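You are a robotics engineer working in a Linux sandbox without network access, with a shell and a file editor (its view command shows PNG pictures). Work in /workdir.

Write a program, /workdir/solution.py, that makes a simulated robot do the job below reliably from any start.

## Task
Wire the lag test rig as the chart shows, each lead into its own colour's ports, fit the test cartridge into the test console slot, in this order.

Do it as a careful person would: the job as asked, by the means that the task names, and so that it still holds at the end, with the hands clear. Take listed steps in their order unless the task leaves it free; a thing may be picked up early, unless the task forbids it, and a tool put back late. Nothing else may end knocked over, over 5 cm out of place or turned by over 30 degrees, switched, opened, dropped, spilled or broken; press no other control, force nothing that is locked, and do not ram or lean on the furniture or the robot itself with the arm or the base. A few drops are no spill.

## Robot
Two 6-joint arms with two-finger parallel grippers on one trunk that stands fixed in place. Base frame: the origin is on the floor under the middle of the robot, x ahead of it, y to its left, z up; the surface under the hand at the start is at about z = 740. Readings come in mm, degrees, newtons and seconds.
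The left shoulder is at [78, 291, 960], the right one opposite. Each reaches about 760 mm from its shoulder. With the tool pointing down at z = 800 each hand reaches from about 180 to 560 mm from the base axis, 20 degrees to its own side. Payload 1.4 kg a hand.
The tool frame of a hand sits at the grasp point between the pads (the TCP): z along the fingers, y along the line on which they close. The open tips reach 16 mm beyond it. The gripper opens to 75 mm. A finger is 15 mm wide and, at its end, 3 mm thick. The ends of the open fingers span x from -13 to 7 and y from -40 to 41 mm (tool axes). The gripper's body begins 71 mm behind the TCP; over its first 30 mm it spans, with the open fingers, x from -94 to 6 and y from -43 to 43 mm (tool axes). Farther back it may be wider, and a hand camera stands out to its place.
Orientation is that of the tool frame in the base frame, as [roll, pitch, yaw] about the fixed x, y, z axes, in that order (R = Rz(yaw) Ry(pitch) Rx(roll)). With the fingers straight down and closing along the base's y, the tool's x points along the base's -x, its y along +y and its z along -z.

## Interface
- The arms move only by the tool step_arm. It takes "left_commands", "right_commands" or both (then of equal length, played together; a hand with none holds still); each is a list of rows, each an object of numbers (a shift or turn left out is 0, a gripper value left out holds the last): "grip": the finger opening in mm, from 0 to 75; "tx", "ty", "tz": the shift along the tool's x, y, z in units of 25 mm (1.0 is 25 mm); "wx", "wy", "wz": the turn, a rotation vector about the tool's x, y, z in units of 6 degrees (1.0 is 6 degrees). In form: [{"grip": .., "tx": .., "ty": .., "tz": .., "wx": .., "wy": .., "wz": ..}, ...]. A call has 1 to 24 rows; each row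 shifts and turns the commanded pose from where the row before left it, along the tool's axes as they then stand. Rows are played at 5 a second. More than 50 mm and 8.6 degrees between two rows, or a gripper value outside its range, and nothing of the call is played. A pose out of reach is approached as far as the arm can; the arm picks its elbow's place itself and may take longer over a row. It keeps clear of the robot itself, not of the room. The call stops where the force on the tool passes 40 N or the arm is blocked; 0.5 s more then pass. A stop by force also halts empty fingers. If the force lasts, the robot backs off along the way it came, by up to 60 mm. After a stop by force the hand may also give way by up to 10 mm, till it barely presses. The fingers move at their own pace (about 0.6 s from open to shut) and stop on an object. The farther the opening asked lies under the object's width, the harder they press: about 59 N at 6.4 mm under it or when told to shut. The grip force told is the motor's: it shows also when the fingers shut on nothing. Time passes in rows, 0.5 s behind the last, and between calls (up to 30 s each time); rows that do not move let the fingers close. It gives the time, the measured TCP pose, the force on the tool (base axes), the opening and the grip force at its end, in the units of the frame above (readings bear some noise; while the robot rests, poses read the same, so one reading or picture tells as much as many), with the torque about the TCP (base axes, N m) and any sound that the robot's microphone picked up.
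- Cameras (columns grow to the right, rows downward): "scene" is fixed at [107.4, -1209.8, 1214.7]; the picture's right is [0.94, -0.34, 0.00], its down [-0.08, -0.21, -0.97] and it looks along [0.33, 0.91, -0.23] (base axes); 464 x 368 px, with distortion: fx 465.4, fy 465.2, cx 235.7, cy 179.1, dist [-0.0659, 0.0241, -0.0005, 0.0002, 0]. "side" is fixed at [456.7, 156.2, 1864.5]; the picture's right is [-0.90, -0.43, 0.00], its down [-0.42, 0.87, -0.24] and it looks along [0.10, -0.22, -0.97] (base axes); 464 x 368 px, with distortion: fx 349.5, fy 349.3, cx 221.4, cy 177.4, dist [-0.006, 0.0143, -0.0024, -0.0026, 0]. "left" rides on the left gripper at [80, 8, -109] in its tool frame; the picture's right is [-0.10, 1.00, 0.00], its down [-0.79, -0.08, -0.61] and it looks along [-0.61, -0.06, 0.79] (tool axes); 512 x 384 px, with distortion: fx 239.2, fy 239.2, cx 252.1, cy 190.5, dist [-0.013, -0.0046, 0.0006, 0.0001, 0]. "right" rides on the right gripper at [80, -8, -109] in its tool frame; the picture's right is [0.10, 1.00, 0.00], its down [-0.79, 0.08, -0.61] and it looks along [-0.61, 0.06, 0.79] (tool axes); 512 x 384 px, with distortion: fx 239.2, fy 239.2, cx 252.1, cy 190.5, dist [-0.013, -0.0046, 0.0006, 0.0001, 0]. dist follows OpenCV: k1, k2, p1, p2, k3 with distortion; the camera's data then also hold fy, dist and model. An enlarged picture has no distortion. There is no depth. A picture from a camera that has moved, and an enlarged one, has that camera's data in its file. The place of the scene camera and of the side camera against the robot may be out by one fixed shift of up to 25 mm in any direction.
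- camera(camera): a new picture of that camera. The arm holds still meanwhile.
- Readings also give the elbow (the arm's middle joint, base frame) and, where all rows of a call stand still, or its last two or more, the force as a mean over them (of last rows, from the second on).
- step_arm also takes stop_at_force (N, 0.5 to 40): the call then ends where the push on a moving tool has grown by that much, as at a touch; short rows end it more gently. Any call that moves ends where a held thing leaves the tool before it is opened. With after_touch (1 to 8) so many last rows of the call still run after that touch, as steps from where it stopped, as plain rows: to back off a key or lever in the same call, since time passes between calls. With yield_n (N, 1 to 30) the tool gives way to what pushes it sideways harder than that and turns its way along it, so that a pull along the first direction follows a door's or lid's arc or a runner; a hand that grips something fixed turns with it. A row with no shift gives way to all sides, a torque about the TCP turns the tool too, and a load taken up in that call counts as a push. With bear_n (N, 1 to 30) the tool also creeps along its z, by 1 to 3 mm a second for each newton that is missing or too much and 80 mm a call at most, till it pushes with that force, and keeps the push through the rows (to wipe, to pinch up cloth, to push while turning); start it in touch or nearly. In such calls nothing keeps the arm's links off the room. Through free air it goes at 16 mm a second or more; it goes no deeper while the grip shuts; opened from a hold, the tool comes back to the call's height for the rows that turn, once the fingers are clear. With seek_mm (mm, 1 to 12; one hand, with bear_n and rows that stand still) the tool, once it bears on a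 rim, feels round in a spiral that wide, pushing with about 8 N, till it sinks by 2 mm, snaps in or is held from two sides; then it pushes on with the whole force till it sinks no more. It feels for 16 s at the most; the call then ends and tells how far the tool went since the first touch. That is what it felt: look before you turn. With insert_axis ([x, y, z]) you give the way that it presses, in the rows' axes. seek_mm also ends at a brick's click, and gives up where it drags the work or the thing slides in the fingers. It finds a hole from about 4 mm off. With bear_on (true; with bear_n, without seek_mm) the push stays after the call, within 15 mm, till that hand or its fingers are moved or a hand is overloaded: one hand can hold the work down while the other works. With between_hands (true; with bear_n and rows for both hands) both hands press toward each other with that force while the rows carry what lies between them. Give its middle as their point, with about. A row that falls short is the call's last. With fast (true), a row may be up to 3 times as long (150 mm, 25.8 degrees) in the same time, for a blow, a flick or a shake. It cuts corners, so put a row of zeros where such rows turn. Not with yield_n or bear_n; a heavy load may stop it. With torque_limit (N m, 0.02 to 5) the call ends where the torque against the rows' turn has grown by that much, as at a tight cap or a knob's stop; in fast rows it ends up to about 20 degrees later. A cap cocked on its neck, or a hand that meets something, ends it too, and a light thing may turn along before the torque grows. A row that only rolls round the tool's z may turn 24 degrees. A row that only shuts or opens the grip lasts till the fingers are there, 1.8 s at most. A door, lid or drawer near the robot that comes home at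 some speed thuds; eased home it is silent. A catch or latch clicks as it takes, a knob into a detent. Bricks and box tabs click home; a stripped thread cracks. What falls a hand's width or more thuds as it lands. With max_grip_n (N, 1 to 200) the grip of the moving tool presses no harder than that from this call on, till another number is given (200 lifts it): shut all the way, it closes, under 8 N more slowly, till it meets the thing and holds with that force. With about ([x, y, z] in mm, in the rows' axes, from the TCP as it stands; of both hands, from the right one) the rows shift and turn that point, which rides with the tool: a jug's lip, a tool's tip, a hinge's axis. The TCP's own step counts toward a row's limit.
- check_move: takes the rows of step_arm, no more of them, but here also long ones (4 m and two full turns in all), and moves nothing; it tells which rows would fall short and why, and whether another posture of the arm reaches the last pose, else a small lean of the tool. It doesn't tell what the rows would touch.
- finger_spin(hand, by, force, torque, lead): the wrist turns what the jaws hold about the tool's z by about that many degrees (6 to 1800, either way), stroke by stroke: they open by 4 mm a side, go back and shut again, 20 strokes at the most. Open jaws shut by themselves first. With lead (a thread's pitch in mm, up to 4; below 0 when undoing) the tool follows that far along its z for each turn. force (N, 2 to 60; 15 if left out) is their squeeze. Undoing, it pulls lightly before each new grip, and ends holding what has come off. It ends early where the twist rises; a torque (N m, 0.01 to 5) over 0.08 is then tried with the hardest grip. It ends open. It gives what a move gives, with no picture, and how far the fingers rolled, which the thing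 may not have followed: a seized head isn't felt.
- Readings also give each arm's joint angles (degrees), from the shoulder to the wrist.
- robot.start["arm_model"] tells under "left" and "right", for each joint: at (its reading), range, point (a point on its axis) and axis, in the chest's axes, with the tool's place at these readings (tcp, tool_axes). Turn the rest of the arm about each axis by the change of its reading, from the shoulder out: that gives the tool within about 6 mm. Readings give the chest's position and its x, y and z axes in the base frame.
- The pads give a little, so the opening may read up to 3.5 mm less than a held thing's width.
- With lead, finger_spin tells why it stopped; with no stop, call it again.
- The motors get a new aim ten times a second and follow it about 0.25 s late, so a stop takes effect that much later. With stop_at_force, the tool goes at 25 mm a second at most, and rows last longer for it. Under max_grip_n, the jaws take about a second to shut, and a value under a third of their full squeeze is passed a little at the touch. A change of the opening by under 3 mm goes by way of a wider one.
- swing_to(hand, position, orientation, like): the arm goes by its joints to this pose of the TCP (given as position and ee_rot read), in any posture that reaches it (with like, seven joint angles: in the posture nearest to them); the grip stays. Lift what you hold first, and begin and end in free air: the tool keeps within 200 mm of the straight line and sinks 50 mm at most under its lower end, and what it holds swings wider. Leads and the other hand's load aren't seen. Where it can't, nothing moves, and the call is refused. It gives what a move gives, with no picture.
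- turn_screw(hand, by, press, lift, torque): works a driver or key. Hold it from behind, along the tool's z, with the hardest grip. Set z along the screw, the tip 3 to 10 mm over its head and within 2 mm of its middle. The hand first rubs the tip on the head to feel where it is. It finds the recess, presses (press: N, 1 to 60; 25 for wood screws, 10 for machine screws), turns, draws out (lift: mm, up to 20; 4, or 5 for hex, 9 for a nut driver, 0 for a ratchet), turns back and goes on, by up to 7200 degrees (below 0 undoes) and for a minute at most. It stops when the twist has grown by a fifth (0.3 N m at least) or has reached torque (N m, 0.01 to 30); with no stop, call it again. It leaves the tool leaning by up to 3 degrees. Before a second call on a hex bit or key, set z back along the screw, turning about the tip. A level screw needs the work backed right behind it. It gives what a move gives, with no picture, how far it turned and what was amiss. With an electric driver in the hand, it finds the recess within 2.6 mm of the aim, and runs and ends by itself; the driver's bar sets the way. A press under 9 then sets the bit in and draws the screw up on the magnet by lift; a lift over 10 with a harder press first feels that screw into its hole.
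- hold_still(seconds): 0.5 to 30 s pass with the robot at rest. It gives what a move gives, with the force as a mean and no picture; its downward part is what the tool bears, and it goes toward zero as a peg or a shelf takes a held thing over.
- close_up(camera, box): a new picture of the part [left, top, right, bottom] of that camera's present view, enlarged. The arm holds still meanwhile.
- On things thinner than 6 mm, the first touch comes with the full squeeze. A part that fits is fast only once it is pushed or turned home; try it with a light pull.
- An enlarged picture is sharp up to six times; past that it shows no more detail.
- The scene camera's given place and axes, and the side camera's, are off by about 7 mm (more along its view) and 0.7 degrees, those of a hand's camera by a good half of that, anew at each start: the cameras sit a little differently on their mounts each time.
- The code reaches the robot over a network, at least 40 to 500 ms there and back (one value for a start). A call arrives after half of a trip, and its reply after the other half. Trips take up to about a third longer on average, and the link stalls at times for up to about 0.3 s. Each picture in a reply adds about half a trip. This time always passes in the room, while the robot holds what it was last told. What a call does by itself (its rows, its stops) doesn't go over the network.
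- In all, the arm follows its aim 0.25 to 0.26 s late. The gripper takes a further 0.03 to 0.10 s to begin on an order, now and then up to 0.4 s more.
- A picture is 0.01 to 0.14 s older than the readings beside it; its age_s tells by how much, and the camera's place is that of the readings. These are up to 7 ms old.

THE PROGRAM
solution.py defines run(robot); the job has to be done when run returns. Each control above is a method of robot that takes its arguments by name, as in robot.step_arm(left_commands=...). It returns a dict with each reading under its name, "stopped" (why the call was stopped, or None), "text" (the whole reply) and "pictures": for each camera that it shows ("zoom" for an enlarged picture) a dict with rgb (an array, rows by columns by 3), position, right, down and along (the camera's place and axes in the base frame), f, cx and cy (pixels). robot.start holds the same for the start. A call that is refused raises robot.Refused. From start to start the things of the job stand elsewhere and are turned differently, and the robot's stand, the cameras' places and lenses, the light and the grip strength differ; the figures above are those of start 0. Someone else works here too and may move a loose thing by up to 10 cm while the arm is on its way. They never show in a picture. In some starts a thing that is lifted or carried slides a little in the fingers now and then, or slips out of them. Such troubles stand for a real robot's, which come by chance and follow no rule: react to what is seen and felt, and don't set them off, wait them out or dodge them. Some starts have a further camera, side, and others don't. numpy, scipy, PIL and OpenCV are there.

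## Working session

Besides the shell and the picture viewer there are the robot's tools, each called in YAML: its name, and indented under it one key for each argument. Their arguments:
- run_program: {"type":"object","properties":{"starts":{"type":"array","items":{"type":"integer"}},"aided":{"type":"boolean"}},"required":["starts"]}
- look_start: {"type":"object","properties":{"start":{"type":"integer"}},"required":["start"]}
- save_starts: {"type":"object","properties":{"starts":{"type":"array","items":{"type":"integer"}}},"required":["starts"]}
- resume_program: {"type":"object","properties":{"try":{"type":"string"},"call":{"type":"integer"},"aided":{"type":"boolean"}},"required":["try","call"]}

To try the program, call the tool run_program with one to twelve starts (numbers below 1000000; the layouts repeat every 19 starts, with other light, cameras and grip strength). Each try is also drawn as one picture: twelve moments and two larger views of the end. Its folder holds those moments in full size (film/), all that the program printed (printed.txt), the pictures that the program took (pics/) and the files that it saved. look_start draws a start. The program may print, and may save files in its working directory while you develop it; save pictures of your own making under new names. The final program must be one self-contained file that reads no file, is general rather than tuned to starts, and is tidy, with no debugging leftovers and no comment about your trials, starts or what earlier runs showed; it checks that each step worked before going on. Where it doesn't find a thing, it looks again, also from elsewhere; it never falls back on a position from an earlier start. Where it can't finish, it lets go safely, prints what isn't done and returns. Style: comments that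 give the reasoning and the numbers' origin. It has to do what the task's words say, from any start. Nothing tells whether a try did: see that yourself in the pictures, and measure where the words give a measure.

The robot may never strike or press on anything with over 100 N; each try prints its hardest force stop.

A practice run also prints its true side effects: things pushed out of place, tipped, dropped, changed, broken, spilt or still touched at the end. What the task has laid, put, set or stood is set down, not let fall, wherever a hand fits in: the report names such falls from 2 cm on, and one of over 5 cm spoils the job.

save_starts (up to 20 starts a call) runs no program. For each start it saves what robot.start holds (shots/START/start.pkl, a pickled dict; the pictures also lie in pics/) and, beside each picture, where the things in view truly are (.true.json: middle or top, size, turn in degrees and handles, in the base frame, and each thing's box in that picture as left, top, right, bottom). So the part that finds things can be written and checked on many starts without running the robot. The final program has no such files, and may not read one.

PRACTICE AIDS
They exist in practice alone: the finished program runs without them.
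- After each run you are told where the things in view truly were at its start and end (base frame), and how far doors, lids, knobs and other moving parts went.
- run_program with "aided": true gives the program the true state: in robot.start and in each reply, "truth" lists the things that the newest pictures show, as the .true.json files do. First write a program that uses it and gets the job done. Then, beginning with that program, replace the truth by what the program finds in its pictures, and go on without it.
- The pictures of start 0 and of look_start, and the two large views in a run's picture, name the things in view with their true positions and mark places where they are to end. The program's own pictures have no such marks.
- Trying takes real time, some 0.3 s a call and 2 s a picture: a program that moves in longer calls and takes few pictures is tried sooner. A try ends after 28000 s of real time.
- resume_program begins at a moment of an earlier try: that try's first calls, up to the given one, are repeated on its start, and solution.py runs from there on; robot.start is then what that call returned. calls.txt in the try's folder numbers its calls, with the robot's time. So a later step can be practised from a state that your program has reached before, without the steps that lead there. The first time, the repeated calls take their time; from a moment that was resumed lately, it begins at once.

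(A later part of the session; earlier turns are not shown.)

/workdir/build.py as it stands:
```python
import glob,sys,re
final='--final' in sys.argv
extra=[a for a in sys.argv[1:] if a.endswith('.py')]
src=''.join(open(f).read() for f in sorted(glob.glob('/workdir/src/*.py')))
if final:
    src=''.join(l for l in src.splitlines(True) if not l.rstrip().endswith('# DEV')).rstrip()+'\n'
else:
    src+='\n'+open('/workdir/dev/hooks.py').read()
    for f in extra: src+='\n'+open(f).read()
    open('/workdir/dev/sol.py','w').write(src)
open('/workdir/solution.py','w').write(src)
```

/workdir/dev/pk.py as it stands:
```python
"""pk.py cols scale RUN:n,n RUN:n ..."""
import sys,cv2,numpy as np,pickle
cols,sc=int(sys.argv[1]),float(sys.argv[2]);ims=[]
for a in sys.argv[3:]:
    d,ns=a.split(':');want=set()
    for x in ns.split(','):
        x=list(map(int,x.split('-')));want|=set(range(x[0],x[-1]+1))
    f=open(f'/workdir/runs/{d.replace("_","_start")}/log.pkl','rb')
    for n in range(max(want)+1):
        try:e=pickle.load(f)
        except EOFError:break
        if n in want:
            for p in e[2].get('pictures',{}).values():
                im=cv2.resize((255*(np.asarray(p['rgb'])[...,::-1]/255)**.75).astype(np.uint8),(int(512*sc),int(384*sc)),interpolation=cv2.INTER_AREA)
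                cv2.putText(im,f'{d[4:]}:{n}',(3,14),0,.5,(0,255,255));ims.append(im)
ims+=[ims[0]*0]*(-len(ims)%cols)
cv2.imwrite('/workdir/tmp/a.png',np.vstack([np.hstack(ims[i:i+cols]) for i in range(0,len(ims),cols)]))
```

```bash
cd /workdir && cat src/p_wire.py
```

```text
# --------------------------------------------------------------------------------------- wiring
WIGGLE, NOD = np.array([0, 0, 0, 0, 2.5, 0]), np.array([0, 0.8, 0, 0, 0, 0])     # about friction's size
LIGHT_TOUCH = np.array([0, 0, 0, -2.2, 0, 0])   # the wrist's pitch alone then presses with 1 N
MOST_LEAD = 136.0           # a command 150 mm from the hand stops the arm as blocked
HOME = 11.5                 # a pin is 14 mm deep when home, and 9.5 at most before the port's catch


class Wiring:
    def __init__(self, place):
        self.place, self.rig = place, place.rig
        self.loose = {colour: [] for colour in COLOURS}     # where the loose plugs were last seen
        self.covers = collections.Counter()                 # (upper, lower): a loose lead on another
        self.lost = collections.Counter()                   # how often a lead was looked for in vain
        self.stuck = collections.Counter()                  # by port: how often its plug stuck halfway
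        self.made_way = set()                               # ports before which room has been made
        self.missed_at = np.zeros(3)                        # where a plug last failed to show from close by
        self.tried = collections.defaultdict(list)          # by port: the grasps at its plug so far

    # ---- finding
    def open_ports(self, colour):
        return [index for index in ports_of(colour) if index not in self.place.plugged]

    def take_stock(self, arm):
        """Note the plugs in that arm's half of the bench, and the leads that lie on or by them."""
        for y in (110, -90):
            point = self.rig.world([-125, self.place.middle(arm) + arm.sign * y, 0])
            self.place.face(arm, point, 320)
            scene = Scene(self.place, point, [self.place.zoom(arm, point, 2)])
            for colour, known in self.loose.items():
                for plug in scene.loose_plugs(colour)[:2]:
                    if len(known) < 2 and all(norm(plug[:2] - other[:2]) > 12 for other in known):
                        known.append(plug)
                        near = plug[:3] + patch(range(0, 42, 2), range(-14, 15)) @ rot(plug[3] * Z).T
                        for other in set(COLOURS) - {colour}:
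                            self.covers[other, colour] += 10 * (scene.shows(other, near[None]) > 0.3).mean()

    def pairs(self, colour):
        """The lead's loose plugs, each with its port: the left one goes left, so as not to twist it."""
        plugs, ports = self.loose[colour], self.open_ports(colour)
        if len(plugs) == 2:
            left = rot(90 * Z) @ (level(plugs[0][3]) + level(plugs[1][3]) + 0.5 * X)
            return list(zip(sorted(plugs, key=lambda plug: -plug[:3] @ left), ports))
        return [(plug, min(ports, key=lambda index: norm(self.rig.port(index) - plug[:3]))) for plug in plugs if ports]

    def order(self):
        """The order of leads in which the wired ones are least in the way of the rest."""
        def hinders(first, later):
            # A wired lead is a U, 185 mm deep, whose bend stays near where it lay.
            ends = np.array([-PORTS[index][1] for index in ports_of(first)])
            bends = [self.rig.local(plug[:3] - 160 * level(plug[3]))[1] for plug in self.loose[first]]
            bend = np.clip(np.mean(bends + [ends.mean()]), ends[1] - 20, ends[0] + 20)
            xs, cost = np.linspace(-185, 0, 60), self.covers[later, first]
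            for end, (plug, index) in itertools.product(ends, self.pairs(later)):
                ys = end + (bend - end) * ramp(xs, -40, -185) ** 1.6
                at, tail = (self.rig.local(plug[:3] - back * level(plug[3])) for back in (0, 90))
                cost += (1 + ramp(at[0], -110, -50)) / (1 + (np.hypot(xs - at[0], ys - at[1]).min() / 20) ** 3)
                # Worst is a plug that has to be carried over a cable that its own passes under.
                sides = np.array([point[1] - np.interp(point[0], xs, ys) for point in (at, tail)])
                sides *= np.sign(-PORTS[index][1] - end)
                cost += 3 * ramp(sides[0], 10, -10) * ramp(sides[1], -20, 10) * ramp(at[0], -190, -160)
            return cost

        cost = {pair: hinders(*pair) for pair in itertools.permutations(COLOURS, 2)}
        return min(itertools.permutations(COLOURS),
                   key=lambda order: sum(map(cost.get, itertools.combinations(order, 2))))

    def locate(self, colour):
        """Look for the lead's loose plugs: where they were, at its ports, then ever farther off."""
        before_ports = self.rig.world([-100, -np.mean([PORTS[i][1] for i in ports_of(colour)]), PLUG_RADIUS])
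        known, count = self.loose[colour], len(self.open_ports(colour))
        points = [np.r_[np.mean(known, 0)[:2], before_ports[2]]] if known else []
        for point in points + [before_ports + [x, y, 0] for x, y in [(20, 0), (-110, 0), (-30, -150), (-30, 150)]]:
            plugs = []
            for _ in range(2):
                point = self.rig.world(np.clip(self.rig.local(point), [-240, -720, 0], [-60, 10, PLUG_RADIUS]))
                scene = self.place.look_around(point)
                plugs = scene.loose_plugs(colour, plugs + known, 1.4 if self.lost[colour] else 1.7)[:count]
                if not plugs or norm(np.mean(plugs, 0)[:2] - point[:2]) < 70:
                    break
                point = np.mean(plugs, 0)[:3]
            if plugs:
                # A plug that is hidden just now is taken to lie where it did.
                known = sorted(known, key=lambda old: -norm(old[:3] - plugs[0][:3]))
                self.loose[colour] = (plugs + known * (len(known) == 2))[:count]
                near = [plug for other in COLOURS for plug in self.loose[other]
                        if scene.shows(other, plug[None, None, :3]) > 0.3]
                return [LeadEnd(self.place, scene, colour, plug, near) for plug in plugs]
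        self.lost[colour] += 1
        raise Failed(f"no loose {colour} plug is to be seen")

    def choose(self, colour):
        """Which plug goes next, into which port, and by which grasp."""
        ends, choices = self.locate(colour), []
        pairs = self.pairs(colour)
        for end, (k, (plug, index)) in itertools.product(ends, enumerate(pairs)):
            grasp = end.best_grasp(index, self.tried[index]) if plug is end.plug else None
            if grasp:
                # The other plug stays put only if this one goes away from it; else it is pushed to the fronts.
                apart = (1 - 2 * k) * (self.rig.port(index) - pairs[k - 1][0][:3])[1]
                choices.append((grasp.cost + 1.5 * ramp(apart, 150, -20), end, index, grasp))
        if not choices:
            raise Failed(f"neither hand gets at the {colour} plug")
        return min(choices, key=lambda choice: choice[0])[1:]

    # ---- picking up and laying down
    def lower(self, grasp, target):
        """Line the fingers up over the target, then go straight down, slowly at the last."""
        arm, point = grasp.arm, grasp.point
        weights = np.diag([0.5, 1, 0.15]) @ rot((90 - heading(grasp.axes[:, 1])) * Z)
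        arm.settle(point, np.r_[target[:2], arm.where(point)[2]], grasp.axes, 1.0, weights, 4)
        drop = (arm.where(point) - target)[2]
        arm.shift(*(min(left - drop, 0) * Z for left in (6, 4, 2, 0)), step=6, rest=3)
        if (arm.where(point) - target)[2] > 3:  # the soft wrist gives way to a mere brush with a cable
            log("short", weights @ (arm.where(point) - target) / [0.5, 1, 0.15])  # DEV
            arm.shift(target - arm.where(point), step=2, rest=3)
        log("down", weights @ (arm.where(point) - target) / [0.5, 1, 0.15])  # DEV

    def strayed(self, end, grasp, aside):
        """From right over it: how far the lead lies to the side of its line, moved by aside."""
        picture = self.place.zoom(grasp.arm, grasp.target, 2.5)
        own = colour_maps(self.rig.balanced(picture), picture.scale(grasp.target))[end.colour] * picture.clear(0.5)
        offsets = np.arange(-14, 14.1, 0.5)[:, None] * level(heading(grasp.axes[:, 1]))
        points = end.line[grasp.back - 6:grasp.back + 12] + aside + offsets[:, None]
        profile = ndimage.gaussian_filter1d(picture.sample(picture.project(points), own).mean(1), grasp.width / 2)
        best = (profile - norm(offsets) / 80).argmax()
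        log("strayed", offsets[best] @ grasp.axes[:, 1], profile[best])  # DEV
        return offsets[best] * (profile[best] > 0.25)

    def pick(self, end, index, grasp):
        arm, point, axes, plug = grasp.arm, grasp.point, grasp.axes, end.plug
        self.tried[index].append(grasp)
        log("PLUG", end.colour, arm.side, self.rig.local(plug[:3]), plug[3:], "cost", grasp.cost, grasp.direct, grasp.back, grasp.opening, None if grasp.entry is None else (grasp.entry - grasp.target) @ axes[:, 1])  # DEV
        height = max(grasp.target[2] + 20, end.top(grasp.target[None], 45) + 15)
        self.place.travel(arm, putting(point, np.r_[grasp.target[:2], height], axes), grip=grasp.opening)
        # A last look from close by: is it still there, and how far to the side?
        picture = self.place.zoom(arm, plug[:3], 4)
        fit = Fit([(picture, picture.clear(1))], lying, plug_outline, plug, [3, 3, 2, 5, 4], 4)
        shift = (fit.values[:3] - plug[:3]) @ rot(plug[3] * Z)
        log("hover", shift, fit.values[3] - plug[3], fit.share(), len(fit.parts))  # DEV
        # If the look round has twice found it here, other leads merely hide it from this side.
        if len(fit.parts) > 60 and (fit.share() < 0.45 or norm(shift) > 9) and norm(plug[:3] - self.missed_at) > 6:
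            self.missed_at = plug[:3]
            raise Failed(f"the {end.colour} plug no longer shows where it lay")
        aside = (fit.values[:3] - plug[:3]) * (fit.share() > 0.55 and norm(shift) < 9)
        # Too low a grasp does no harm; from too high a one the round body slips out.
        aside[2] = max(aside[2] - 1.5, self.rig.bench + PLUG_RADIUS - grasp.target[2])
        if grasp.entry is not None:
            arm.move(putting(point, np.r_[grasp.entry[:2], height] + aside, axes), grip=1, step=8)
            self.lower(grasp, grasp.entry + aside)
            arm.move(putting(point, np.r_[grasp.target[:2], grasp.entry[2]] + aside, axes), step=5, rest=1)
            arm.grip(grasp.opening)
        if grasp.entry is not None or grasp.width < 8:      # parting the cables may have moved this one
            aside = aside + self.strayed(end, grasp, aside)
        self.lower(grasp, grasp.target + aside - 0.5 * Z)
        if grasp.width < 8 and grasp.target[2] < self.rig.bench + 9:    # a thin cable is taken off the bench itself
            arm.ease_to(arm.pressing(FINGERTIP, -3 * Z, 2, 1), rest=2)
            log("pressed", arm.where(point) - grasp.target - aside)  # DEV
            arm.ease_to(arm.at_rest)
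            self.place.zoom(arm, grasp.target, 4)  # DEV
        arm.grip(0)
        log("closed", arm.gap)  # DEV
        # The pads give: the opening reads 10 on a plug, 2 on a cable, and 13 on a plug and another's pin.
        if not 0.4 < arm.gap < grasp.width + 0.5:
            raise Failed(f"the fingers have shut beside the {end.colour} lead, or on more than it")

    def lift(self, end, grasp, goal):
        """Draw the plug out from under other leads, and raise it over all that lies on its way."""
        way_out = end.way_out(grasp)
        top = end.top(np.linspace(grasp.target, goal, 12), 45)
        rise = np.clip(top + 22, self.rig.bench + 36, self.rig.bench + 80) - grasp.target[2]
        log("lift", way_out, rise)  # DEV
        grasp.arm.shift(4 * Z, way_out + 5 * Z, way_out + max(rise, 8) * Z, step=12)

    def carry(self, arm, p, r):
        """Take the held plug over to that pose, by stages; if the lead holds the hand back, return."""
        start, axes = arm.pose()
        way, turn = np.r_[p[:2], max(p[2], start[2])] - start, rotvec(r @ axes.T)
        for share in np.linspace(0, 1, int(norm(way) / 45) + 2)[1:]:
            arm.move((start + share * way, rot(share * turn) @ axes), step=16, rest=1, insist=False)
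            if norm((arm.q_command - arm.q)[3:5]) > 6:      # 5 N; a free lead bends the wrist by 1 to 4 degrees
                arm.move((start, axes), step=16, insist=False)
                raise Failed("the lead has caught on something")

    def lay_anew(self, end, index, grasp):
        """Put the lifted plug on a free spot, from where it can be taken directly."""
        spot, (p, r) = end.free_spot(index, grasp)
        log("lay anew", self.rig.local(spot[:3]), spot[3])  # DEV
        self.carry(grasp.arm, p, r)
        grasp.arm.move((p + 13 * Z, r), step=14, rest=1)
        grasp.arm.move((p + Z, r), step=3)
        end.plug[:4] = spot
        self.place.let_go(grasp.arm)

    def make_way(self, colour):
        """Lay back the other leads' plugs that lie right before this lead's ports."""
        for index, other in itertools.product(self.open_ports(colour), COLOURS):
            def in_the_way(plug):
                return norm((plug[:2] - self.rig.port(index)[:2]) / [85, 26]) < 1

            if other != colour and (index, other) not in self.made_way and any(map(in_the_way, self.loose[other])):
                self.made_way.add((index, other))
                log("MAKE WAY", index, other)  # DEV
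                for end in [end for end in self.locate(other) if in_the_way(end.plug)][:1]:
                    goal = next(port for plug, port in self.pairs(other) if plug is end.plug)
                    grasp = end.best_grasp(goal)
                    if grasp:
                        self.pick(end, goal, grasp)
                        self.lift(end, grasp, grasp.target - 60 * X)
                        self.lay_anew(end, goal, grasp)
                        self.tried[goal].clear()

    # ---- the plug in the fingers
    def pin_picture(self, arm, hold):
        tip, axes = in_hand(hold)
        picture = self.place.zoom(arm, arm.where(tip - 8 * axes[:, 0]), 5)
        picture.gap = 2 * PLUG_RADIUS           # the pads give, so the opening reads too small
        return picture

    def measure_hold(self, picture, hold, reach=3.0):
        """How the plug lies in the fingers; if it isn't as expected, it may have slid or turned."""
        view = [(picture, picture.clear(0.4))]
        fit = Fit(view, held, plug_outline, hold, [4, 0.7, 3, 2, 8], reach)
        if fit.share() < 0.72:
            fit = max([fit] + [Fit(view, held, plug_outline, [hold[0] + x, 0, z, 0, rise], [4, 0.7, 3, 2, 8], 3)
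                               for x in (-6, 0, 6) for z in (-3, 2) for rise in (-12, 0, 12)], key=Fit.share)
        log("hold", fit.values, fit.share(), fit.share(PIN))  # DEV
        return fit.values if fit.share() > 0.55 else None

    def snagged(self, picture, colour, hold):
        """Whether another lead shows on the held plug's body; it would be dragged and kinked."""
        tip, axes = held(picture, hold)
        body, nose = (picture.cover([tip + np.vstack([5.6 * CIRCLE - back * X for back in (18, rear)]) @ axes.T], 0)
                      * picture.clear(0.5) > 0 for rear in (38, 20))
        rgb = cv2.GaussianBlur(self.rig.balanced(picture), (0, 0), 3)
        shares = [(hue_strength(rgb, hue)[body] > 0.4).mean() for other, hue in HUES.items() if other != colour]
        if colour in HUES:                      # black and white have no hue, but nor has the gloss on its nose
            shares.append((hue_strength(rgb, HUES[colour])[body & ~nose] < 0.12).mean() - 0.05)
        log("snag", max(shares))  # DEV
        return max(shares) > 0.15

    # ---- plugging in
    def depth(self, arm, index, tip):
        return (arm.where(tip) - self.rig.port(index)) @ self.rig.axes[:, 0]

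    def aim(self, arm, index, hold):
        """From one picture: the hold, the tip's place from the hole's middle, and, supposing that
        the pin's round end rests on the front, how far off the hole it does."""
        picture, inward = self.pin_picture(arm, hold), self.rig.axes[:, 0]
        seen = self.measure_hold(picture, hold, 1.5)
        if seen is None:
            raise Failed("the plug does not show between the fingers")
        # Against the port's rings the pin's end is uncertain, so only a real slide is taken over.
        hold = seen if norm(in_hand(seen)[0] - in_hand(hold)[0]) > 1.2 else hold
        tip, axes = held(picture, hold)
        hole = self.rig.fit_ring(picture, index, picture.clear(0.3, plug_pieces(tip, axes)), 3.5)
        log("  noring" if hole is None else "  ring ok", lvl=2)  # DEV
        hole = self.rig.port(index) if hole is None else hole
        ray = tip - 1.6 * axes[:, 0] - picture.eye
        resting = picture.eye + ray * ((hole - picture.eye) @ inward - 1.6) / (ray @ inward)
        return hold, tip - hole, resting + 1.6 * inward - hole

    def touch(self, arm, index, hold, allowance):
        """Line the pin up and swing it onto the hole by the wrist's pitch alone; returns the hold.

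        With all other joints stuck in their friction, this swing is exact and meets the front softly.
        It raises the plug's nose by 3 degrees, so the plug starts that much nose down.
        """
        tip, inward = in_hand(hold)[0], self.rig.axes[:, 0]
        axes = rot(3 * self.rig.axes[:, 1]) @ self.place.home_pose(index, hold)[1]
        lever = -arm.jacobian(arm.q, tip)[:3, 3]
        swing = unit(lever)
        start = -0.1 * inward - 7 * swing + 0.3 * Z
        arm.move(putting(tip, self.rig.port(index) + start, axes), step=7, rest=3)
        hold, offset, _ = self.aim(arm, index, hold)
        tip = in_hand(hold)[0]
        hole = arm.where(tip) - offset + allowance
        if arm.settle(tip, hole + start, arm.pose()[1], 0.8, np.eye(3) - 0.85 * np.outer(swing, swing), 6) > 12:
            raise Failed("something keeps the plug from its port")
        angle = ((hole - arm.where(tip)) @ swing + 1) / norm(lever)
        step = LIGHT_TOUCH - angle * np.eye(6)[3]
        arm.play([arm.at_rest + share * step for share in (0.5, 0.75, 1)], rest=1)
        return hold

    def push_home(self, arm, index, tip):
        """Press harder and harder, shaking the joints out of their friction, till the port snaps."""
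        arm.heard = ""
        for force in (8, 11, 13, 15, 17, 19, 21, 23):
            command = arm.pressing(tip, force * self.rig.axes[:, 0], 3, 1)
            excess = max(1, norm(arm.forward(command)[0] - arm.forward(arm.q)[0]) / MOST_LEAD)
            command = arm.q + (command - arm.q) / excess
            arm.ease_to(command, [command + NOD, command - np.roll(NOD, 1), command])
            log("push", force, (arm.where(tip) - self.rig.port(index)) @ self.rig.axes, arm.heard)  # DEV
            if "snap" in arm.heard or self.depth(arm, index, tip) < 2.5 or excess > 1.15:
                break
        depth = PIN_LENGTH if "snap" in arm.heard else min(self.depth(arm, index, tip), HOME - 1)
        if depth > 5:
            self.place.plugged[index] = depth
            arm.ease_to(arm.at_rest)
            self.place.let_go(arm)

    def pull_out(self, arm, index, tip):
        """Pull harder and harder, in small steps, since the soft wrist springs back as the pin comes free."""
        for force in np.arange(4, 14, 1.5):
            command = arm.pressing(tip, force * self.rig.axes @ [-1, 0, 0.1], 3, 1)
            arm.ease_to(command, [command + NOD, command - np.roll(NOD, 1), command])
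            log("pull", force, (arm.where(tip) - self.rig.port(index)) @ self.rig.axes)  # DEV
            if self.depth(arm, index, tip) < 2:
                del self.place.plugged[index]
                arm.ease_to(arm.at_rest)
                return arm.shift(-20 * X, -30 * X + 12 * Z, step=8)
        raise Failed("the plug neither goes home nor comes out")

    def plug_in(self, arm, index, hold):
        self.carry(arm, *self.place.home_pose(index, hold, -18))
        allowance = np.zeros(3)                 # a miss tends to repeat itself, so the next aim allows for it
        for _ in range(5):
            hold = self.touch(arm, index, hold, allowance)
            for slides in range(3):
                # The hole's chamfer takes the pin from 2 mm off; a sideways wiggle widens that.
                tip = in_hand(hold)[0]
                command = arm.pressing(tip, 4.5 * self.rig.axes[:, 0])
                arm.ease_to(command, [command + side * WIGGLE + nod * NOD for side in (1, -1) for nod in (0, 1)]
                            + [command])
                log("feel", (arm.where(tip) - self.rig.port(index)) @ self.rig.axes)  # DEV
                if self.depth(arm, index, tip) > 1:
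                    self.push_home(arm, index, tip)
                if index in self.place.plugged:
                    return
                arm.ease_to(arm.at_rest + LIGHT_TOUCH)
                hold, _, miss = self.aim(arm, index, hold)
                log("MISS", _ @ self.rig.axes, miss @ self.rig.axes)  # DEV
                if not slides and norm(miss) < 8:
                    allowance = np.clip(allowance - 0.7 * miss, -5, 5)
                if norm(miss) > 3:              # outside the raised rim, over which it won't slide
                    break
                # Slide the pin along the front, by elbow and wrist, till it drops into the hole.
                step = np.zeros(6)
                step[2:5] = np.linalg.lstsq(arm.jacobian(arm.q, in_hand(hold)[0])[:3, 2:5], -miss, rcond=0.05)[0]
                step *= abs(step) > [9, 9, 0.2, 0, 0.1, 9]
                command = arm.at_rest + LIGHT_TOUCH + np.sign(step) * [0, 0, 1.1, 0, 1.4, 0]
                arm.play([command + step / 2, command + step], rest=1)
            arm.ease_to(arm.at_rest - LIGHT_TOUCH)
            arm.move(self.place.home_pose(index, hold, -20), step=10)
        raise Failed("the pin does not find its hole")

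    def next_plug(self, colour):
        """Take one loose plug of that lead and plug it in, or lay it where that can be done."""
        end, index, grasp = self.choose(colour)
        log("PORT", index)  # DEV
        arm, hold = grasp.arm, np.array([grasp.back - HOLD_AT, 0, 0, 0, 0])
        self.pick(end, index, grasp)
        self.lift(end, grasp, self.rig.port(index) - 40 * X)
        picture = self.pin_picture(arm, hold)
        hold = self.measure_hold(picture, hold) if grasp.direct else None
        if hold is not None and self.snagged(picture, colour, hold):
            raise Failed("another lead has come up with the plug")
        if (hold is None or not self.place.serves(arm, index, hold)
                or self.place.room(*self.place.home_pose(index, hold), 12) < 0.5):
            return self.lay_anew(end, index, grasp)
        self.plug_in(arm, index, hold)
        self.loose[colour] = [other for other in self.loose[colour] if other is not end.plug]
        if self.place.plugged[index] < HOME:
            self.check([index])

    def check(self, indices):
        """See which of these ports hold their plug, and push home any plug that sticks halfway."""
        scene = self.place.look_around(np.mean([self.rig.port(index) for index in indices], 0) - 45 * X)
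        for index in indices:
            depth = scene.depth_in(index)
            log("CHECK", index, depth)  # DEV
            # The pictures give the depth to a millimetre; in doubt it counts whether the port snapped.
            limit = HOME - 1 if self.place.plugged.pop(index, 0) > HOME else HOME + 1
            if depth is not None:
                self.place.plugged[index] = PIN_LENGTH if depth > limit else min(depth, HOME - 1)
        for index in indices:
            if self.place.plugged.get(index, HOME) < HOME:
                self.finish(scene, index)

    def finish(self, scene, index):
        """Grasp a plug that sticks halfway anew and push it home; every third time, pull it out instead."""
        self.stuck[index] += 1
        pull, inward = self.stuck[index] % 3 == 0, self.rig.axes[:, 0]
        tip = self.rig.port(index) + self.place.plugged[index] * inward
        end = LeadEnd(self.place, scene, PORTS[index][0], np.r_[tip - HOLD_AT * inward, self.rig.pose[3], 0])
        # With the hand lying flatter the soft wrist has a shorter lever, and presses harder.
        grasp = end.best_grasp(index, (), (31, 34), [(PITCH, 0, 0.2)] + [(44, 0, 0), (36, 0, 0.1)] * (not pull))
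        if grasp is None:
            raise Failed("neither hand gets at the plug in its port")
        self.pick(end, index, grasp)
        arm, (p, r) = grasp.arm, grasp.arm.pose()
        if pull:
            self.pull_out(arm, index, (tip - p) @ r)
            self.loose[end.colour].append(end.plug)
            self.lay_anew(end, index, grasp)
        else:
            self.push_home(arm, index, (tip - p) @ r)
        if arm.squeezing:
            raise Failed("the plug does not go farther in")

    def missing(self):
        return [index for index in range(len(PORTS)) if self.place.plugged.get(index, 0) < HOME]

    def wire(self, order):
        """One round: wire what is open, then look at all ports."""
        log("ORDER", order, [len(v) for v in self.loose.values()])  # DEV
        self.lost.clear()
        for colour in order:
            for _ in range(7):
                if self.open_ports(colour) and self.lost[colour] < 2:
                    ckpt(self, colour)  # DEV
                    self.place.attempt(self.make_way, colour)
                    self.place.attempt(self.next_plug, colour)
        for group in (range(10, 14), range(7, 10), range(4, 7), range(4)):
            ckpt(self, None)  # DEV
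            self.place.attempt(self.check, group)
```

```bash
cd /workdir && awk -F'[][]' '$2>=345 && $2<=800' runs/028_start1009/log.txt | grep -E "PLUG|PORT|closed|lay anew|FAILED|\] hold|snag|SOUND" | cut -c1-150
```

```text
[351] PORT 4
[351] PLUG green left [-121.54 -302.37    6.82] [-16.84  -2.06] cost 0.0 True 31 19.6 None
[357] closed 10.0
[359] hold [1.26 0.13 1.68 0.42 0.11] 0.86 1.0
[359] snag 0.0
[364] hold [1.55 0.02 1.42 0.18 0.39] 0.86 0.89
[370] SOUND heard snap
[379] PORT 7
[379] PLUG green left [-127.16 -350.93    7.98] [-50.47  -0.23] cost 1.35 False 70 21.0 None
[390] closed 1.6
[392] lay anew [-120.   -385.93    5.8 ] -0.0
[405] PORT 7
[405] PLUG green right [-136.18 -402.67    7.09] [-52.52  -1.4 ] cost 0.2 True 31 19.6 4.0
[418] closed 10.0
[420] hold [ 1.7  -0.06  0.55  0.14  1.38] 0.82 0.65
[420] snag 0.01
[425] hold [ 2.75  0.03 -0.06 -0.17  1.8 ] 0.87 0.85
[431] hold [ 2.76  0.04 -0.08 -0.17  1.88] 0.9 0.95
[435] SOUND heard snap
[444] PORT 6
[444] PLUG red right [-110.02 -444.14    9.04] [87.21 -3.22] cost 2.38 False 100 13.0 8.0
[462] closed 0.0
[462] FAILED next_plug the fingers have shut beside the red lead, or on more than it
[471] PORT 6
[471] PLUG red right [-112.41 -446.58    9.14] [89.11 -6.26] cost 1.38 False 24 19.6 -4.0
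[484] closed 10.0
[486] lay anew [-120.   -411.58    5.8 ] 0.0
[497] PORT 6
[497] PLUG red right [-118.69 -422.49    7.79] [67.76 -1.65] cost 1.74 False 60 13.0 -2.0
[511] closed 4.2
[513] lay anew [-120.   -387.49    5.8 ] 0.0
[525] PORT 6
[525] PLUG red left [-156.   -415.74    8.17] [71.34  0.32] cost 1.58 False 46 18.43 4.0
[539] closed 10.0
[541] lay anew [-150.   -373.74    5.8 ] 35.67
[555] PORT 6
[555] PLUG red left [-176.14 -382.5     8.9 ] [99.77  2.26] cost 1.78 False 34 19.6 4.0
[569] closed 10.0
[571] lay anew [ -80.  -284.5    5.8] 49.89
[586] PORT 9
[586] PLUG red right [ -65.77 -396.92    8.87] [94.1  -5.81] cost 1.37 False 70 21.0 0.0
[602] closed 0.0
[602] FAILED next_plug the fingers have shut beside the red lead, or on more than it
[611] PORT 6
[611] PLUG red left [-105.94 -320.52    9.26] [82.47 -8.54] cost 1.8 False 80 13.0 0.0
[634] closed 1.6
[636] lay anew [ -80.   -285.52    5.8 ] 0.0
[648] PLUG red right [ -53.65 -388.41    5.59] [62.38 -0.32] cost 1.46 False 60 13.0 -2.0
[665] closed 4.8
[666] lay anew [ -80.   -430.41    5.8 ] 0.0
[678] PORT 5
[678] PLUG blue left [-145.91 -206.35    7.82] [-13.67  -0.72] cost 0.0 True 31 19.6 None
[684] closed 10.0
[686] hold [ 1.23 -0.04 -0.19  0.19 -0.33] 0.81 0.79
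[686] snag 0.0
[691] hold [ 0.89 -0.01 -0.05  0.21 -0.26] 0.78 0.65
[698] SOUND heard snap
[707] PORT 8
[707] PLUG blue right [-150.38 -298.23    7.66] [-54.95  -0.58] cost 1.02 False 29 19.6 None
[714] closed 10.0
[716] lay anew [-110.   -424.23    5.8 ] -27.48
[730] PORT 8
[730] PLUG blue left [-113.95 -432.6    11.79] [-64.73   0.01] cost 1.49 False 46 16.13 4.0
[743] closed 5.6
[745] lay anew [-120.  -376.6    5.8] -0.0
[757] PORT 8
[757] PLUG blue right [-110.54 -387.06    7.65] [-32.77  -5.28] cost 0.0 True 31 19.6 None
[763] closed 10.0
[765] hold [-0.25  0.02  1.02  0.14 -0.  ] 0.81 0.68
[765] snag 0.0
[769] hold [-1.63 -0.03 -0.06  0.33 12.06] 0.9 0.74
[791] PLUG blue right [ -24.2 -391.    29.5] [-0.23  0.  ] cost 0.0 True 31 19.6 None
[797] closed 10.0
```

```bash
cd /workdir && cat src/n_grasp.py
```

```text
# ------------------------------------------------------------------------------ planning a grasp
# back: how far behind the pin's tip; point (tool frame) goes on target; entry: where the shut
# fingers go down first, to part the raised cables; direct: the plug can be put in from this hold.
Grasp = collections.namedtuple("Grasp", "cost arm back point target axes width opening entry direct")


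def worst(values):
    """The third largest value, so that a stray point or two don't count."""
    return np.sort(np.r_[0, 0, 0, values])[-3]


class LeadEnd:
    """One plug with the first stretch of its cable, and everything else that lies around it."""

    def __init__(self, place, scene, colour, plug, loose=()):
        self.place, self.rig, self.colour, self.plug = place, place.rig, colour, plug
        points, colours = scene.cables
        view = scene.pictures[0]
        self.line = trace(plug, points[colours == colour], view.eye, self.rig.bench)
        for other in loose:                     # their pins have no colour to be found by
            pin = other[:3] + patch(range(18), (-1, 1)) @ plug_axes(*other[3:]).T
            points, colours = np.vstack([points, pin]), np.r_[colours, ["metal"] * len(pin)]
        distance, back = cKDTree(self.line * [1, 1, 0.5]).query(points * [1, 1, 0.5])
        # A cable's height is unsure, so this end's is also told by its place in the first picture.
        seen = cKDTree(view.project(self.line[52:])).query(view.project(points))[0] / view.scale(plug[:3])
        own = (colours == colour) & ((distance < np.where(back < 52, 7.5, 4)) | (seen < 4))
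        own |= (back < 19) & (distance < 4.5)
        self.others, self.colours = points[~own], colours[~own]
        for index in place.plugged:
            if norm(self.rig.port(index) - self.line[7]) > 12:
                self.others = np.vstack([self.others, place.plugged_line(index)])
                self.colours = np.r_[self.colours, [PORTS[index][0]] * len(place.plugged_line(index))]

    def top(self, points, within):
        """The height of the highest other cable near these points, or the bench's."""
        return self.rig.bench + worst(self.others[plan_distance(self.others, points) < within, 2] - self.rig.bench)

    def crowding(self, target, yaw, pitch, top, opening):
        """What other cables cost a grasp of something whose top is that far over target, and its entry.

        Low ones must lie outside the open fingers. Raised ones can be pushed aside, the less easily
        the nearer they are to their ports.
        """
        ahead, aside, up = ((self.others - target) @ rot(yaw * Z)).T
        height, (rear, front) = up + PLUG_RADIUS, np.tan(np.radians([pitch, 41 - pitch]))
        swept = (height > 0.5) & (ahead > -8 - rear * height) & (ahead < 11 + front * height) & (abs(aside) < 45)
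        outside = opening / 2 + 3 + 0.15 * height + 1
        cost, high = 3 * worst(ramp(outside - abs(aside), -2, 3)[swept & (up < top + 3.5)]), swept & (up >= top + 3.5)
        if not worst((outside + 3 - abs(aside))[high]):
            return cost, None
        entries, aside = np.arange(-26, 27, 2.0)[:, None], aside[high]
        pushed = np.maximum(outside[high] - np.sign(aside - entries) * aside, 0)
        stiffness = 1 + 4 * ramp(self.rig.local(self.others[high])[:, 0], -70, -35)
        costs = [3 * worst(ramp(abs(aside - entry), 10, 4.5)) + worst(push * stiffness) / 50 + abs(entry[0]) / 200
                 for entry, push in zip(entries, pushed)]
        entry = entries[np.argmin(costs)] * level(yaw + 90) + (top + 1.5 + PLUG_RADIUS) * Z
        return cost + min(costs), target + entry

    def winding(self, back, index):
        """The cost of carrying the plug over a wired cable that it passes under close behind the fingers."""
        distance, along = cKDTree(self.line[:, :2]).query(self.others[:, :2])
        over = (distance < 3) & (along > back) & (self.others[:, 2] > self.line[along, 2] + 2)
        costs = []
        for point, colour, at in zip(self.others[over], self.colours[over], along[over]):
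            ports = [self.rig.port(i) for i in ports_of(colour) if i in self.place.plugged]
            if ports:
                across = np.cross(Z, min(ports, key=lambda port: norm(port - point)) - point)
                sides = (np.array([self.line[back], self.rig.port(index)]) - point) @ unit(across)
                costs.append(ramp(-sides[0] * np.sign(sides[1]), -2, 4) * ramp(at - back, 110, 30))
        return 1.5 * worst(costs)

    def grasps(self, index, backs, postures, tried):
        """The grasps at those places behind the tip, for either arm, with what they cost so far."""
        able = {arm: self.place.serves(arm, index) for arm in self.rig.arms}
        for back in backs:
            spot, yaw = self.line[back], heading(self.line[back - 6] - self.line[back + 6])
            radius = np.interp(back - 7, [37.4, 41.5, 51.4], [PLUG_RADIUS, 4.3, CABLE_RADIUS])
            base = self.winding(back, index) + 0.012 * abs(back - HOLD_AT)
            gaps, height = [(4, 4), (1.7, 4), (4, 1.7), (2, 2)], max(spot[2] - self.rig.bench, PLUG_RADIUS)
            if radius < 4:                      # a cable's place is less sure: open wider, and go right down
                gaps, height = [(8, 8), (4, 4), (2, 6), (6, 2)], height if height > 22 else PLUG_RADIUS
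            for (left, right), (pitch, turn, extra) in itertools.product(gaps, postures):
                target = np.r_[spot[:2], self.rig.bench + height] + (left - right) / 2 * level(yaw + 90)
                opening, fits = 2 * radius + left + right, not extra and 29 <= back <= 40
                pitch += fits * np.clip(self.plug[4] - np.clip(self.plug[4], -2, 2), -25, 12)
                cost, entry = self.crowding(target, yaw + turn, pitch, spot[2] + radius - target[2], opening)
                # Leaning fingers get at a thin cable with one corner only.
                cost += base + extra + 0.06 * max(8 - left - right, -2) + 0.02 * (pitch - 5) * (radius < 4)
                for arm in self.rig.arms:
                    direct, far = fits and able[arm], arm is not self.place.nearer(self.rig.port(index))
                    stale = sum(0.45 * ramp(abs(back - old.back), 14, 2) + 0.1 * (old.arm is arm)
                                for old in tried if old.direct == direct)
                    yield Grasp(cost + stale + 0.9 * (not direct) + 0.1 * far, arm, back, pads(pitch), target,
                                hand_axes(pitch, yaw + turn), 2 * radius, opening, entry, direct)

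    def best_grasp(self, index, tried=(), backs=(31, 34, 29, 37, 40, 24, 46, 60, 70, 80, 90, 100),
                   postures=((PITCH, 0, 0), (5, 0, 0.1), (15, 0, 0.1), (40, 0, 0.2), (PITCH, 180, 0.3), (5, 180, 0.3))):
        """The cheapest grasp that is in reach and leaves the hand room; None if there is none.

        A posture is pitch, turn and extra cost. Grasps like those tried before cost more.
        """
        best, reached = None, {}
        for grasp in sorted(self.grasps(index, backs, postures, tried), key=lambda grasp: grasp.cost):
            if best and best.cost <= grasp.cost:
                break
            p, r = putting(grasp.point, grasp.target, grasp.axes)
            key = (grasp.arm, grasp.back, r.tobytes())
            if key not in reached:
                reached[key] = grasp.arm.reaches(p - 4 * X, r) and self.place.room(p, r, 10, index) > 3
            room = self.place.room(p, r, grasp.opening, index) if reached[key] else 0
            if room > 3:
                grasp = grasp._replace(cost=grasp.cost + 0.6 * ramp(room, 10, 3))
                best = grasp if not best or grasp.cost < best.cost else best
        return best

    def way_out(self, grasp):
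        """The level shift that draws the part ahead of the fingers out from under other leads."""
        front, start = self.line[:grasp.back - 8:3], grasp.target if grasp.entry is None else grasp.entry
        above = self.others[self.others[:, 2] > front[:, 2].mean() + 2]
        shifts = grid(0 * X, -X, np.arange(0.0, 90, 6), Y, np.arange(-54.0, 55, 6)).reshape(-1, 3)
        shifts = shifts @ rot(heading(self.line[0] - self.line[grasp.back + 10]) * Z).T
        paths = start + (grasp.target + shifts - start)[:, None] * np.linspace(0, 1, 16)[:, None]
        covered = ramp(plan_distance(front + shifts[:, None], above), 10, 5).max(1)
        hit = ramp(plan_distance(paths, self.others[self.others[:, 2] > grasp.target[2] - 2]), 8, 3).max(1)
        near_fronts = ramp(self.rig.local(front[0] + shifts)[:, 0], -14, -4) + (shifts[:, 0] > 1)
        p, r = grasp.arm.pose()
        order = np.argsort(norm(shifts) / 60 + 2.5 * covered + 1.5 * hit + 3 * near_fronts)
        return next(shift for shift in shifts[order] if not shift.any() or grasp.arm.reaches(p + shift, r, 6))

    def free_spot(self, index, grasp):
        """Where to lay the plug so that it can be taken directly, and the hand's pose for that."""
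        rig, plug, spots = self.rig, self.plug, []
        other_ports = np.array([-at for other, (_, at) in enumerate(PORTS) if other != index])
        wired_end = [-PORTS[other][1] for other in ports_of(self.colour) if other in self.place.plugged]
        for x, y, share in itertools.product(range(-150, -75, 10), range(-126, 127, 7), (0, 0.5, 1)):
            y += rig.local(plug[:3])[1]
            spot = np.r_[rig.world([x, y, PLUG_RADIUS]), share * wrap(plug[3])]
            cost = (norm(spot[:3] - plug[:3]) + norm(spot[:3] - rig.port(index)) + 2 * abs(spot[3])) / 250
            cost += ramp(abs(other_ports - y).min(), 30, 10) * ramp(x, -120, -70) + 9 * (y > 10)
            # Close beside its wired end, the stiff cable pushes a plug forward again.
            spots.append((cost + sum(ramp(abs(y - end), 150, 50) for end in wired_end), spot))
        bodies = np.array([spot[:3] + patch(range(0, 61, 6), [0]) @ rot(spot[3] * Z).T for _, spot in spots])
        crowded = 2.5 * ramp(plan_distance(bodies, self.others).min(1), 24, 6)
        helpers, options = [arm for arm in rig.arms if self.place.serves(arm, index)], []
        spots = [(cost + more, spot) for (cost, spot), more in zip(spots, crowded)]
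        for cost, spot in sorted(spots, key=lambda item: item[0]):
            if options and cost >= min(option[0] for option in options):
                break
            turn = rot((spot[3] - plug[3]) * Z)
            pose = putting(grasp.point, spot[:3] + turn @ (grasp.target - plug[:3]) * [1, 1, 0], turn @ grasp.axes)
            later = putting(PADS, spot[:3] + 5 * X, hand_axes(PITCH, spot[3]))
            if grasp.arm.reaches(*pose) and self.place.room(*pose, 22) > 8:
                options.append((cost + 3 * (not any(arm.reaches(*later) for arm in helpers)), spot, pose))
        if not options:
            raise Failed(f"there is no room to lay the {self.colour} plug")
        return min(options, key=lambda option: option[0])[1:]
```

```bash
cd /workdir && ls runs/028_start1009/film; python3 dev/pk.py 4 0.68 028_1009:346-347,374-375,400-401,439-440,466-467,492-493,520-521,548-555,580-586,606-607,643-644,702-703,836-846
```

```text
00_0s.png
01_50s.png
02_102s.png
03_167s.png
04_266s.png
05_414s.png
06_572s.png
07_746s.png
08_922s.png
09_1139s.png
10_1400s.png
11_1660s.png
```

View /workdir/tmp/a.png

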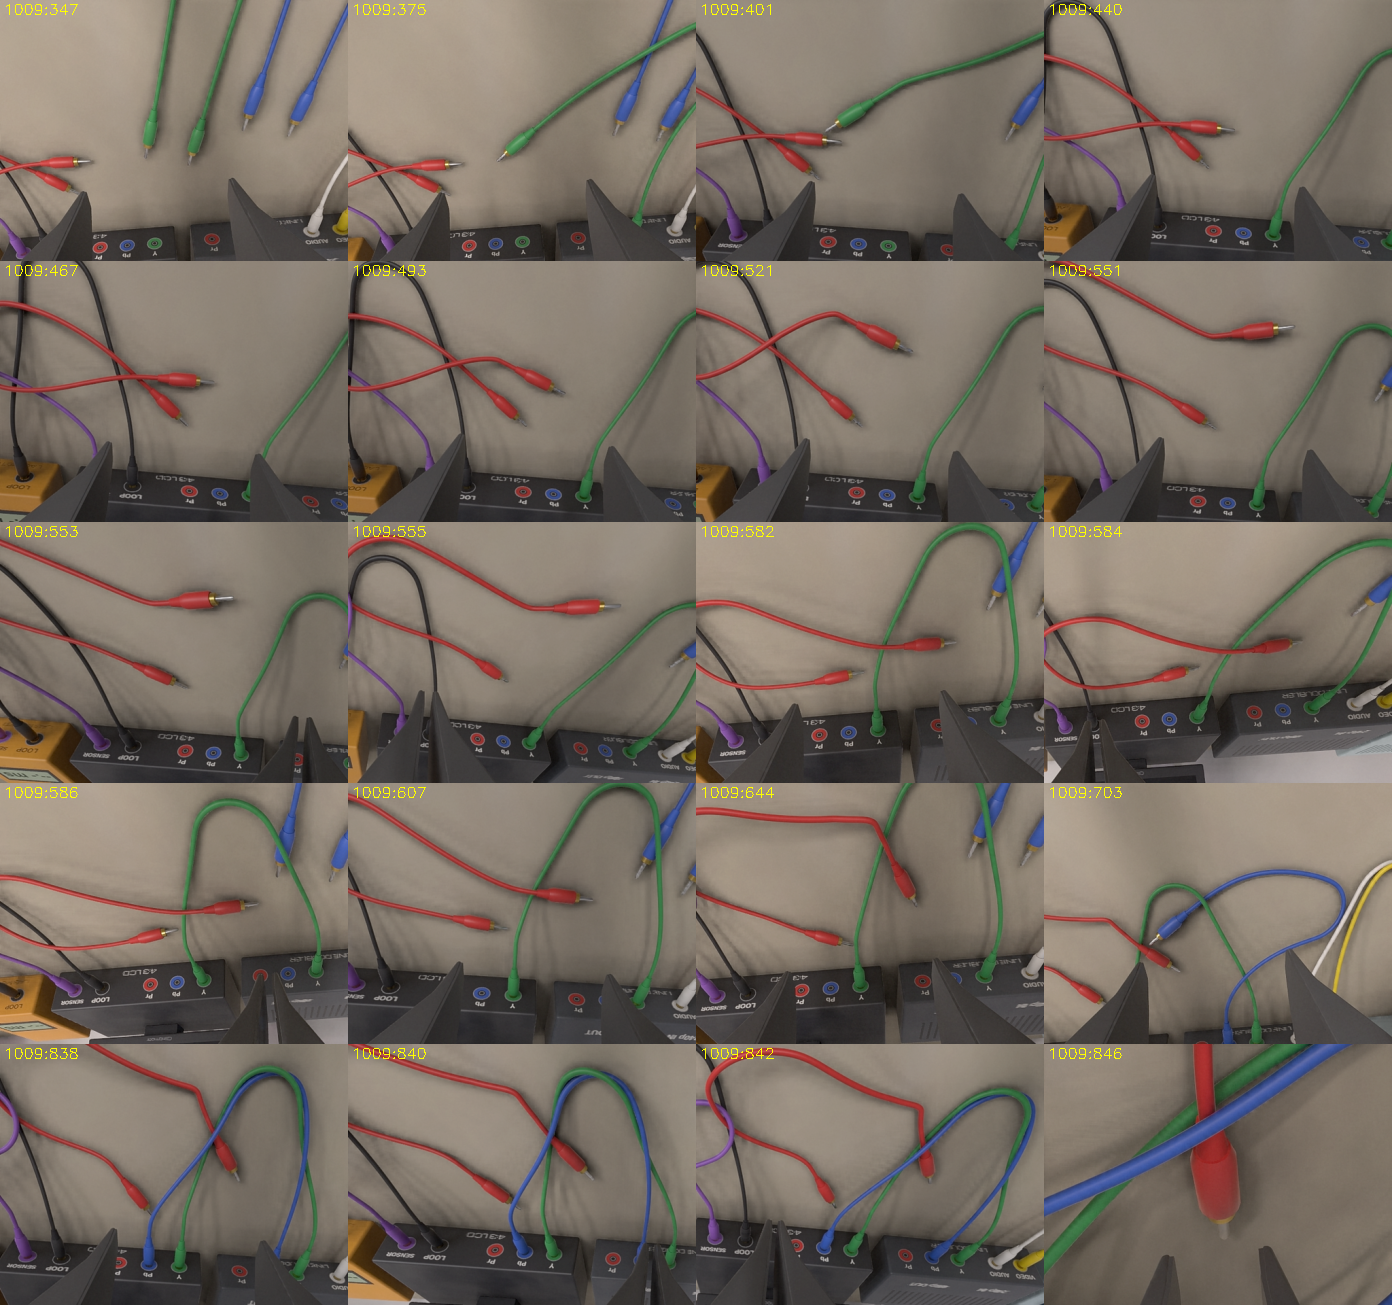

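View /workdir/runs/028_start1009/film.png

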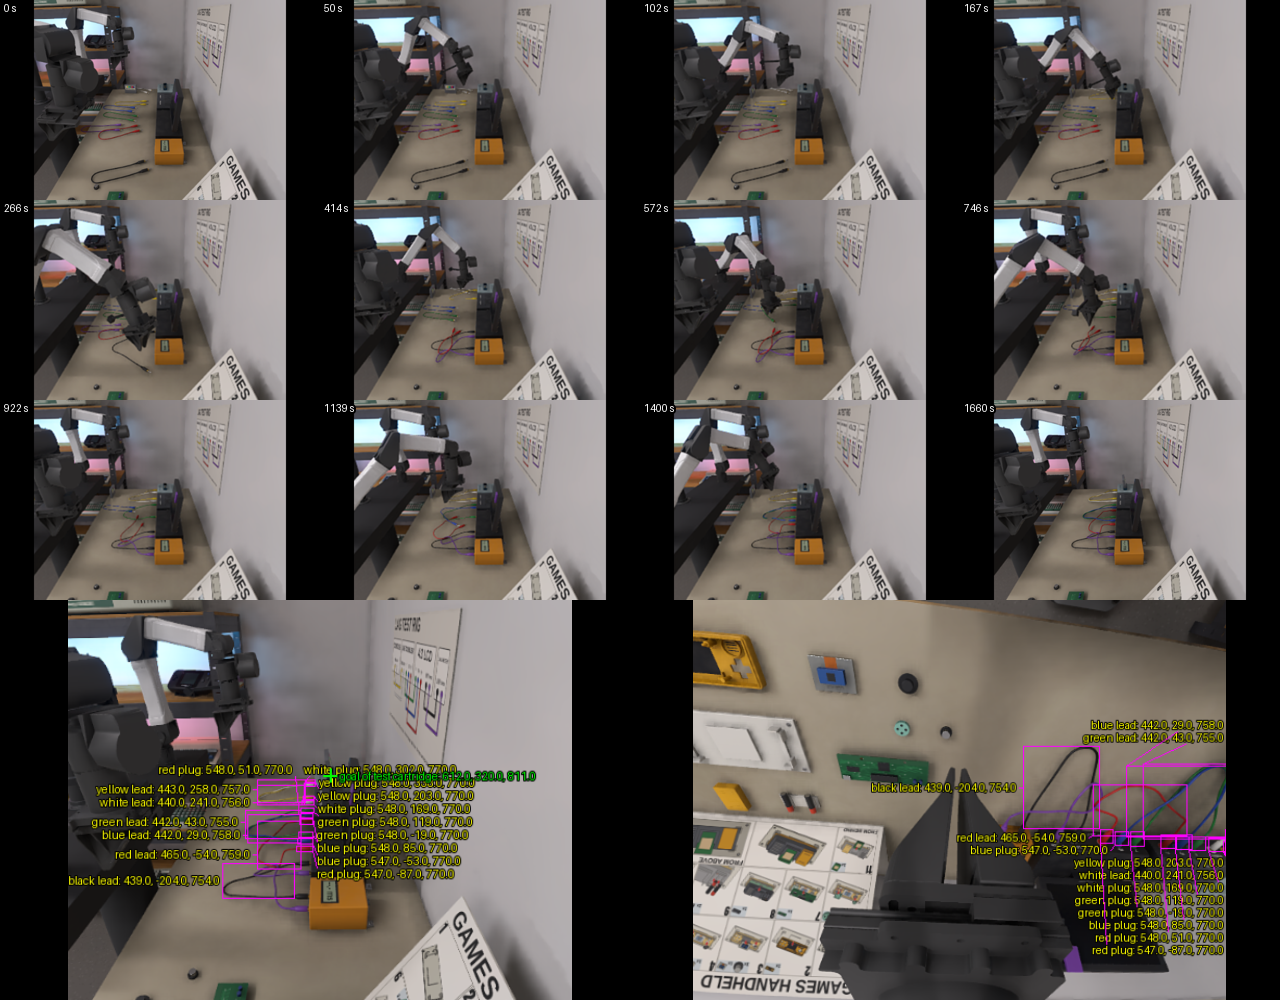

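```bash
cd /workdir && python3 build.py && python3 -c "print([s%19 for s in [1014,1015,1019,1023,1024,1025,1027,1028,1029,1031,1032,1047]])"
```

```text
[7, 8, 12, 16, 17, 18, 1, 2, 3, 5, 6, 2]
```

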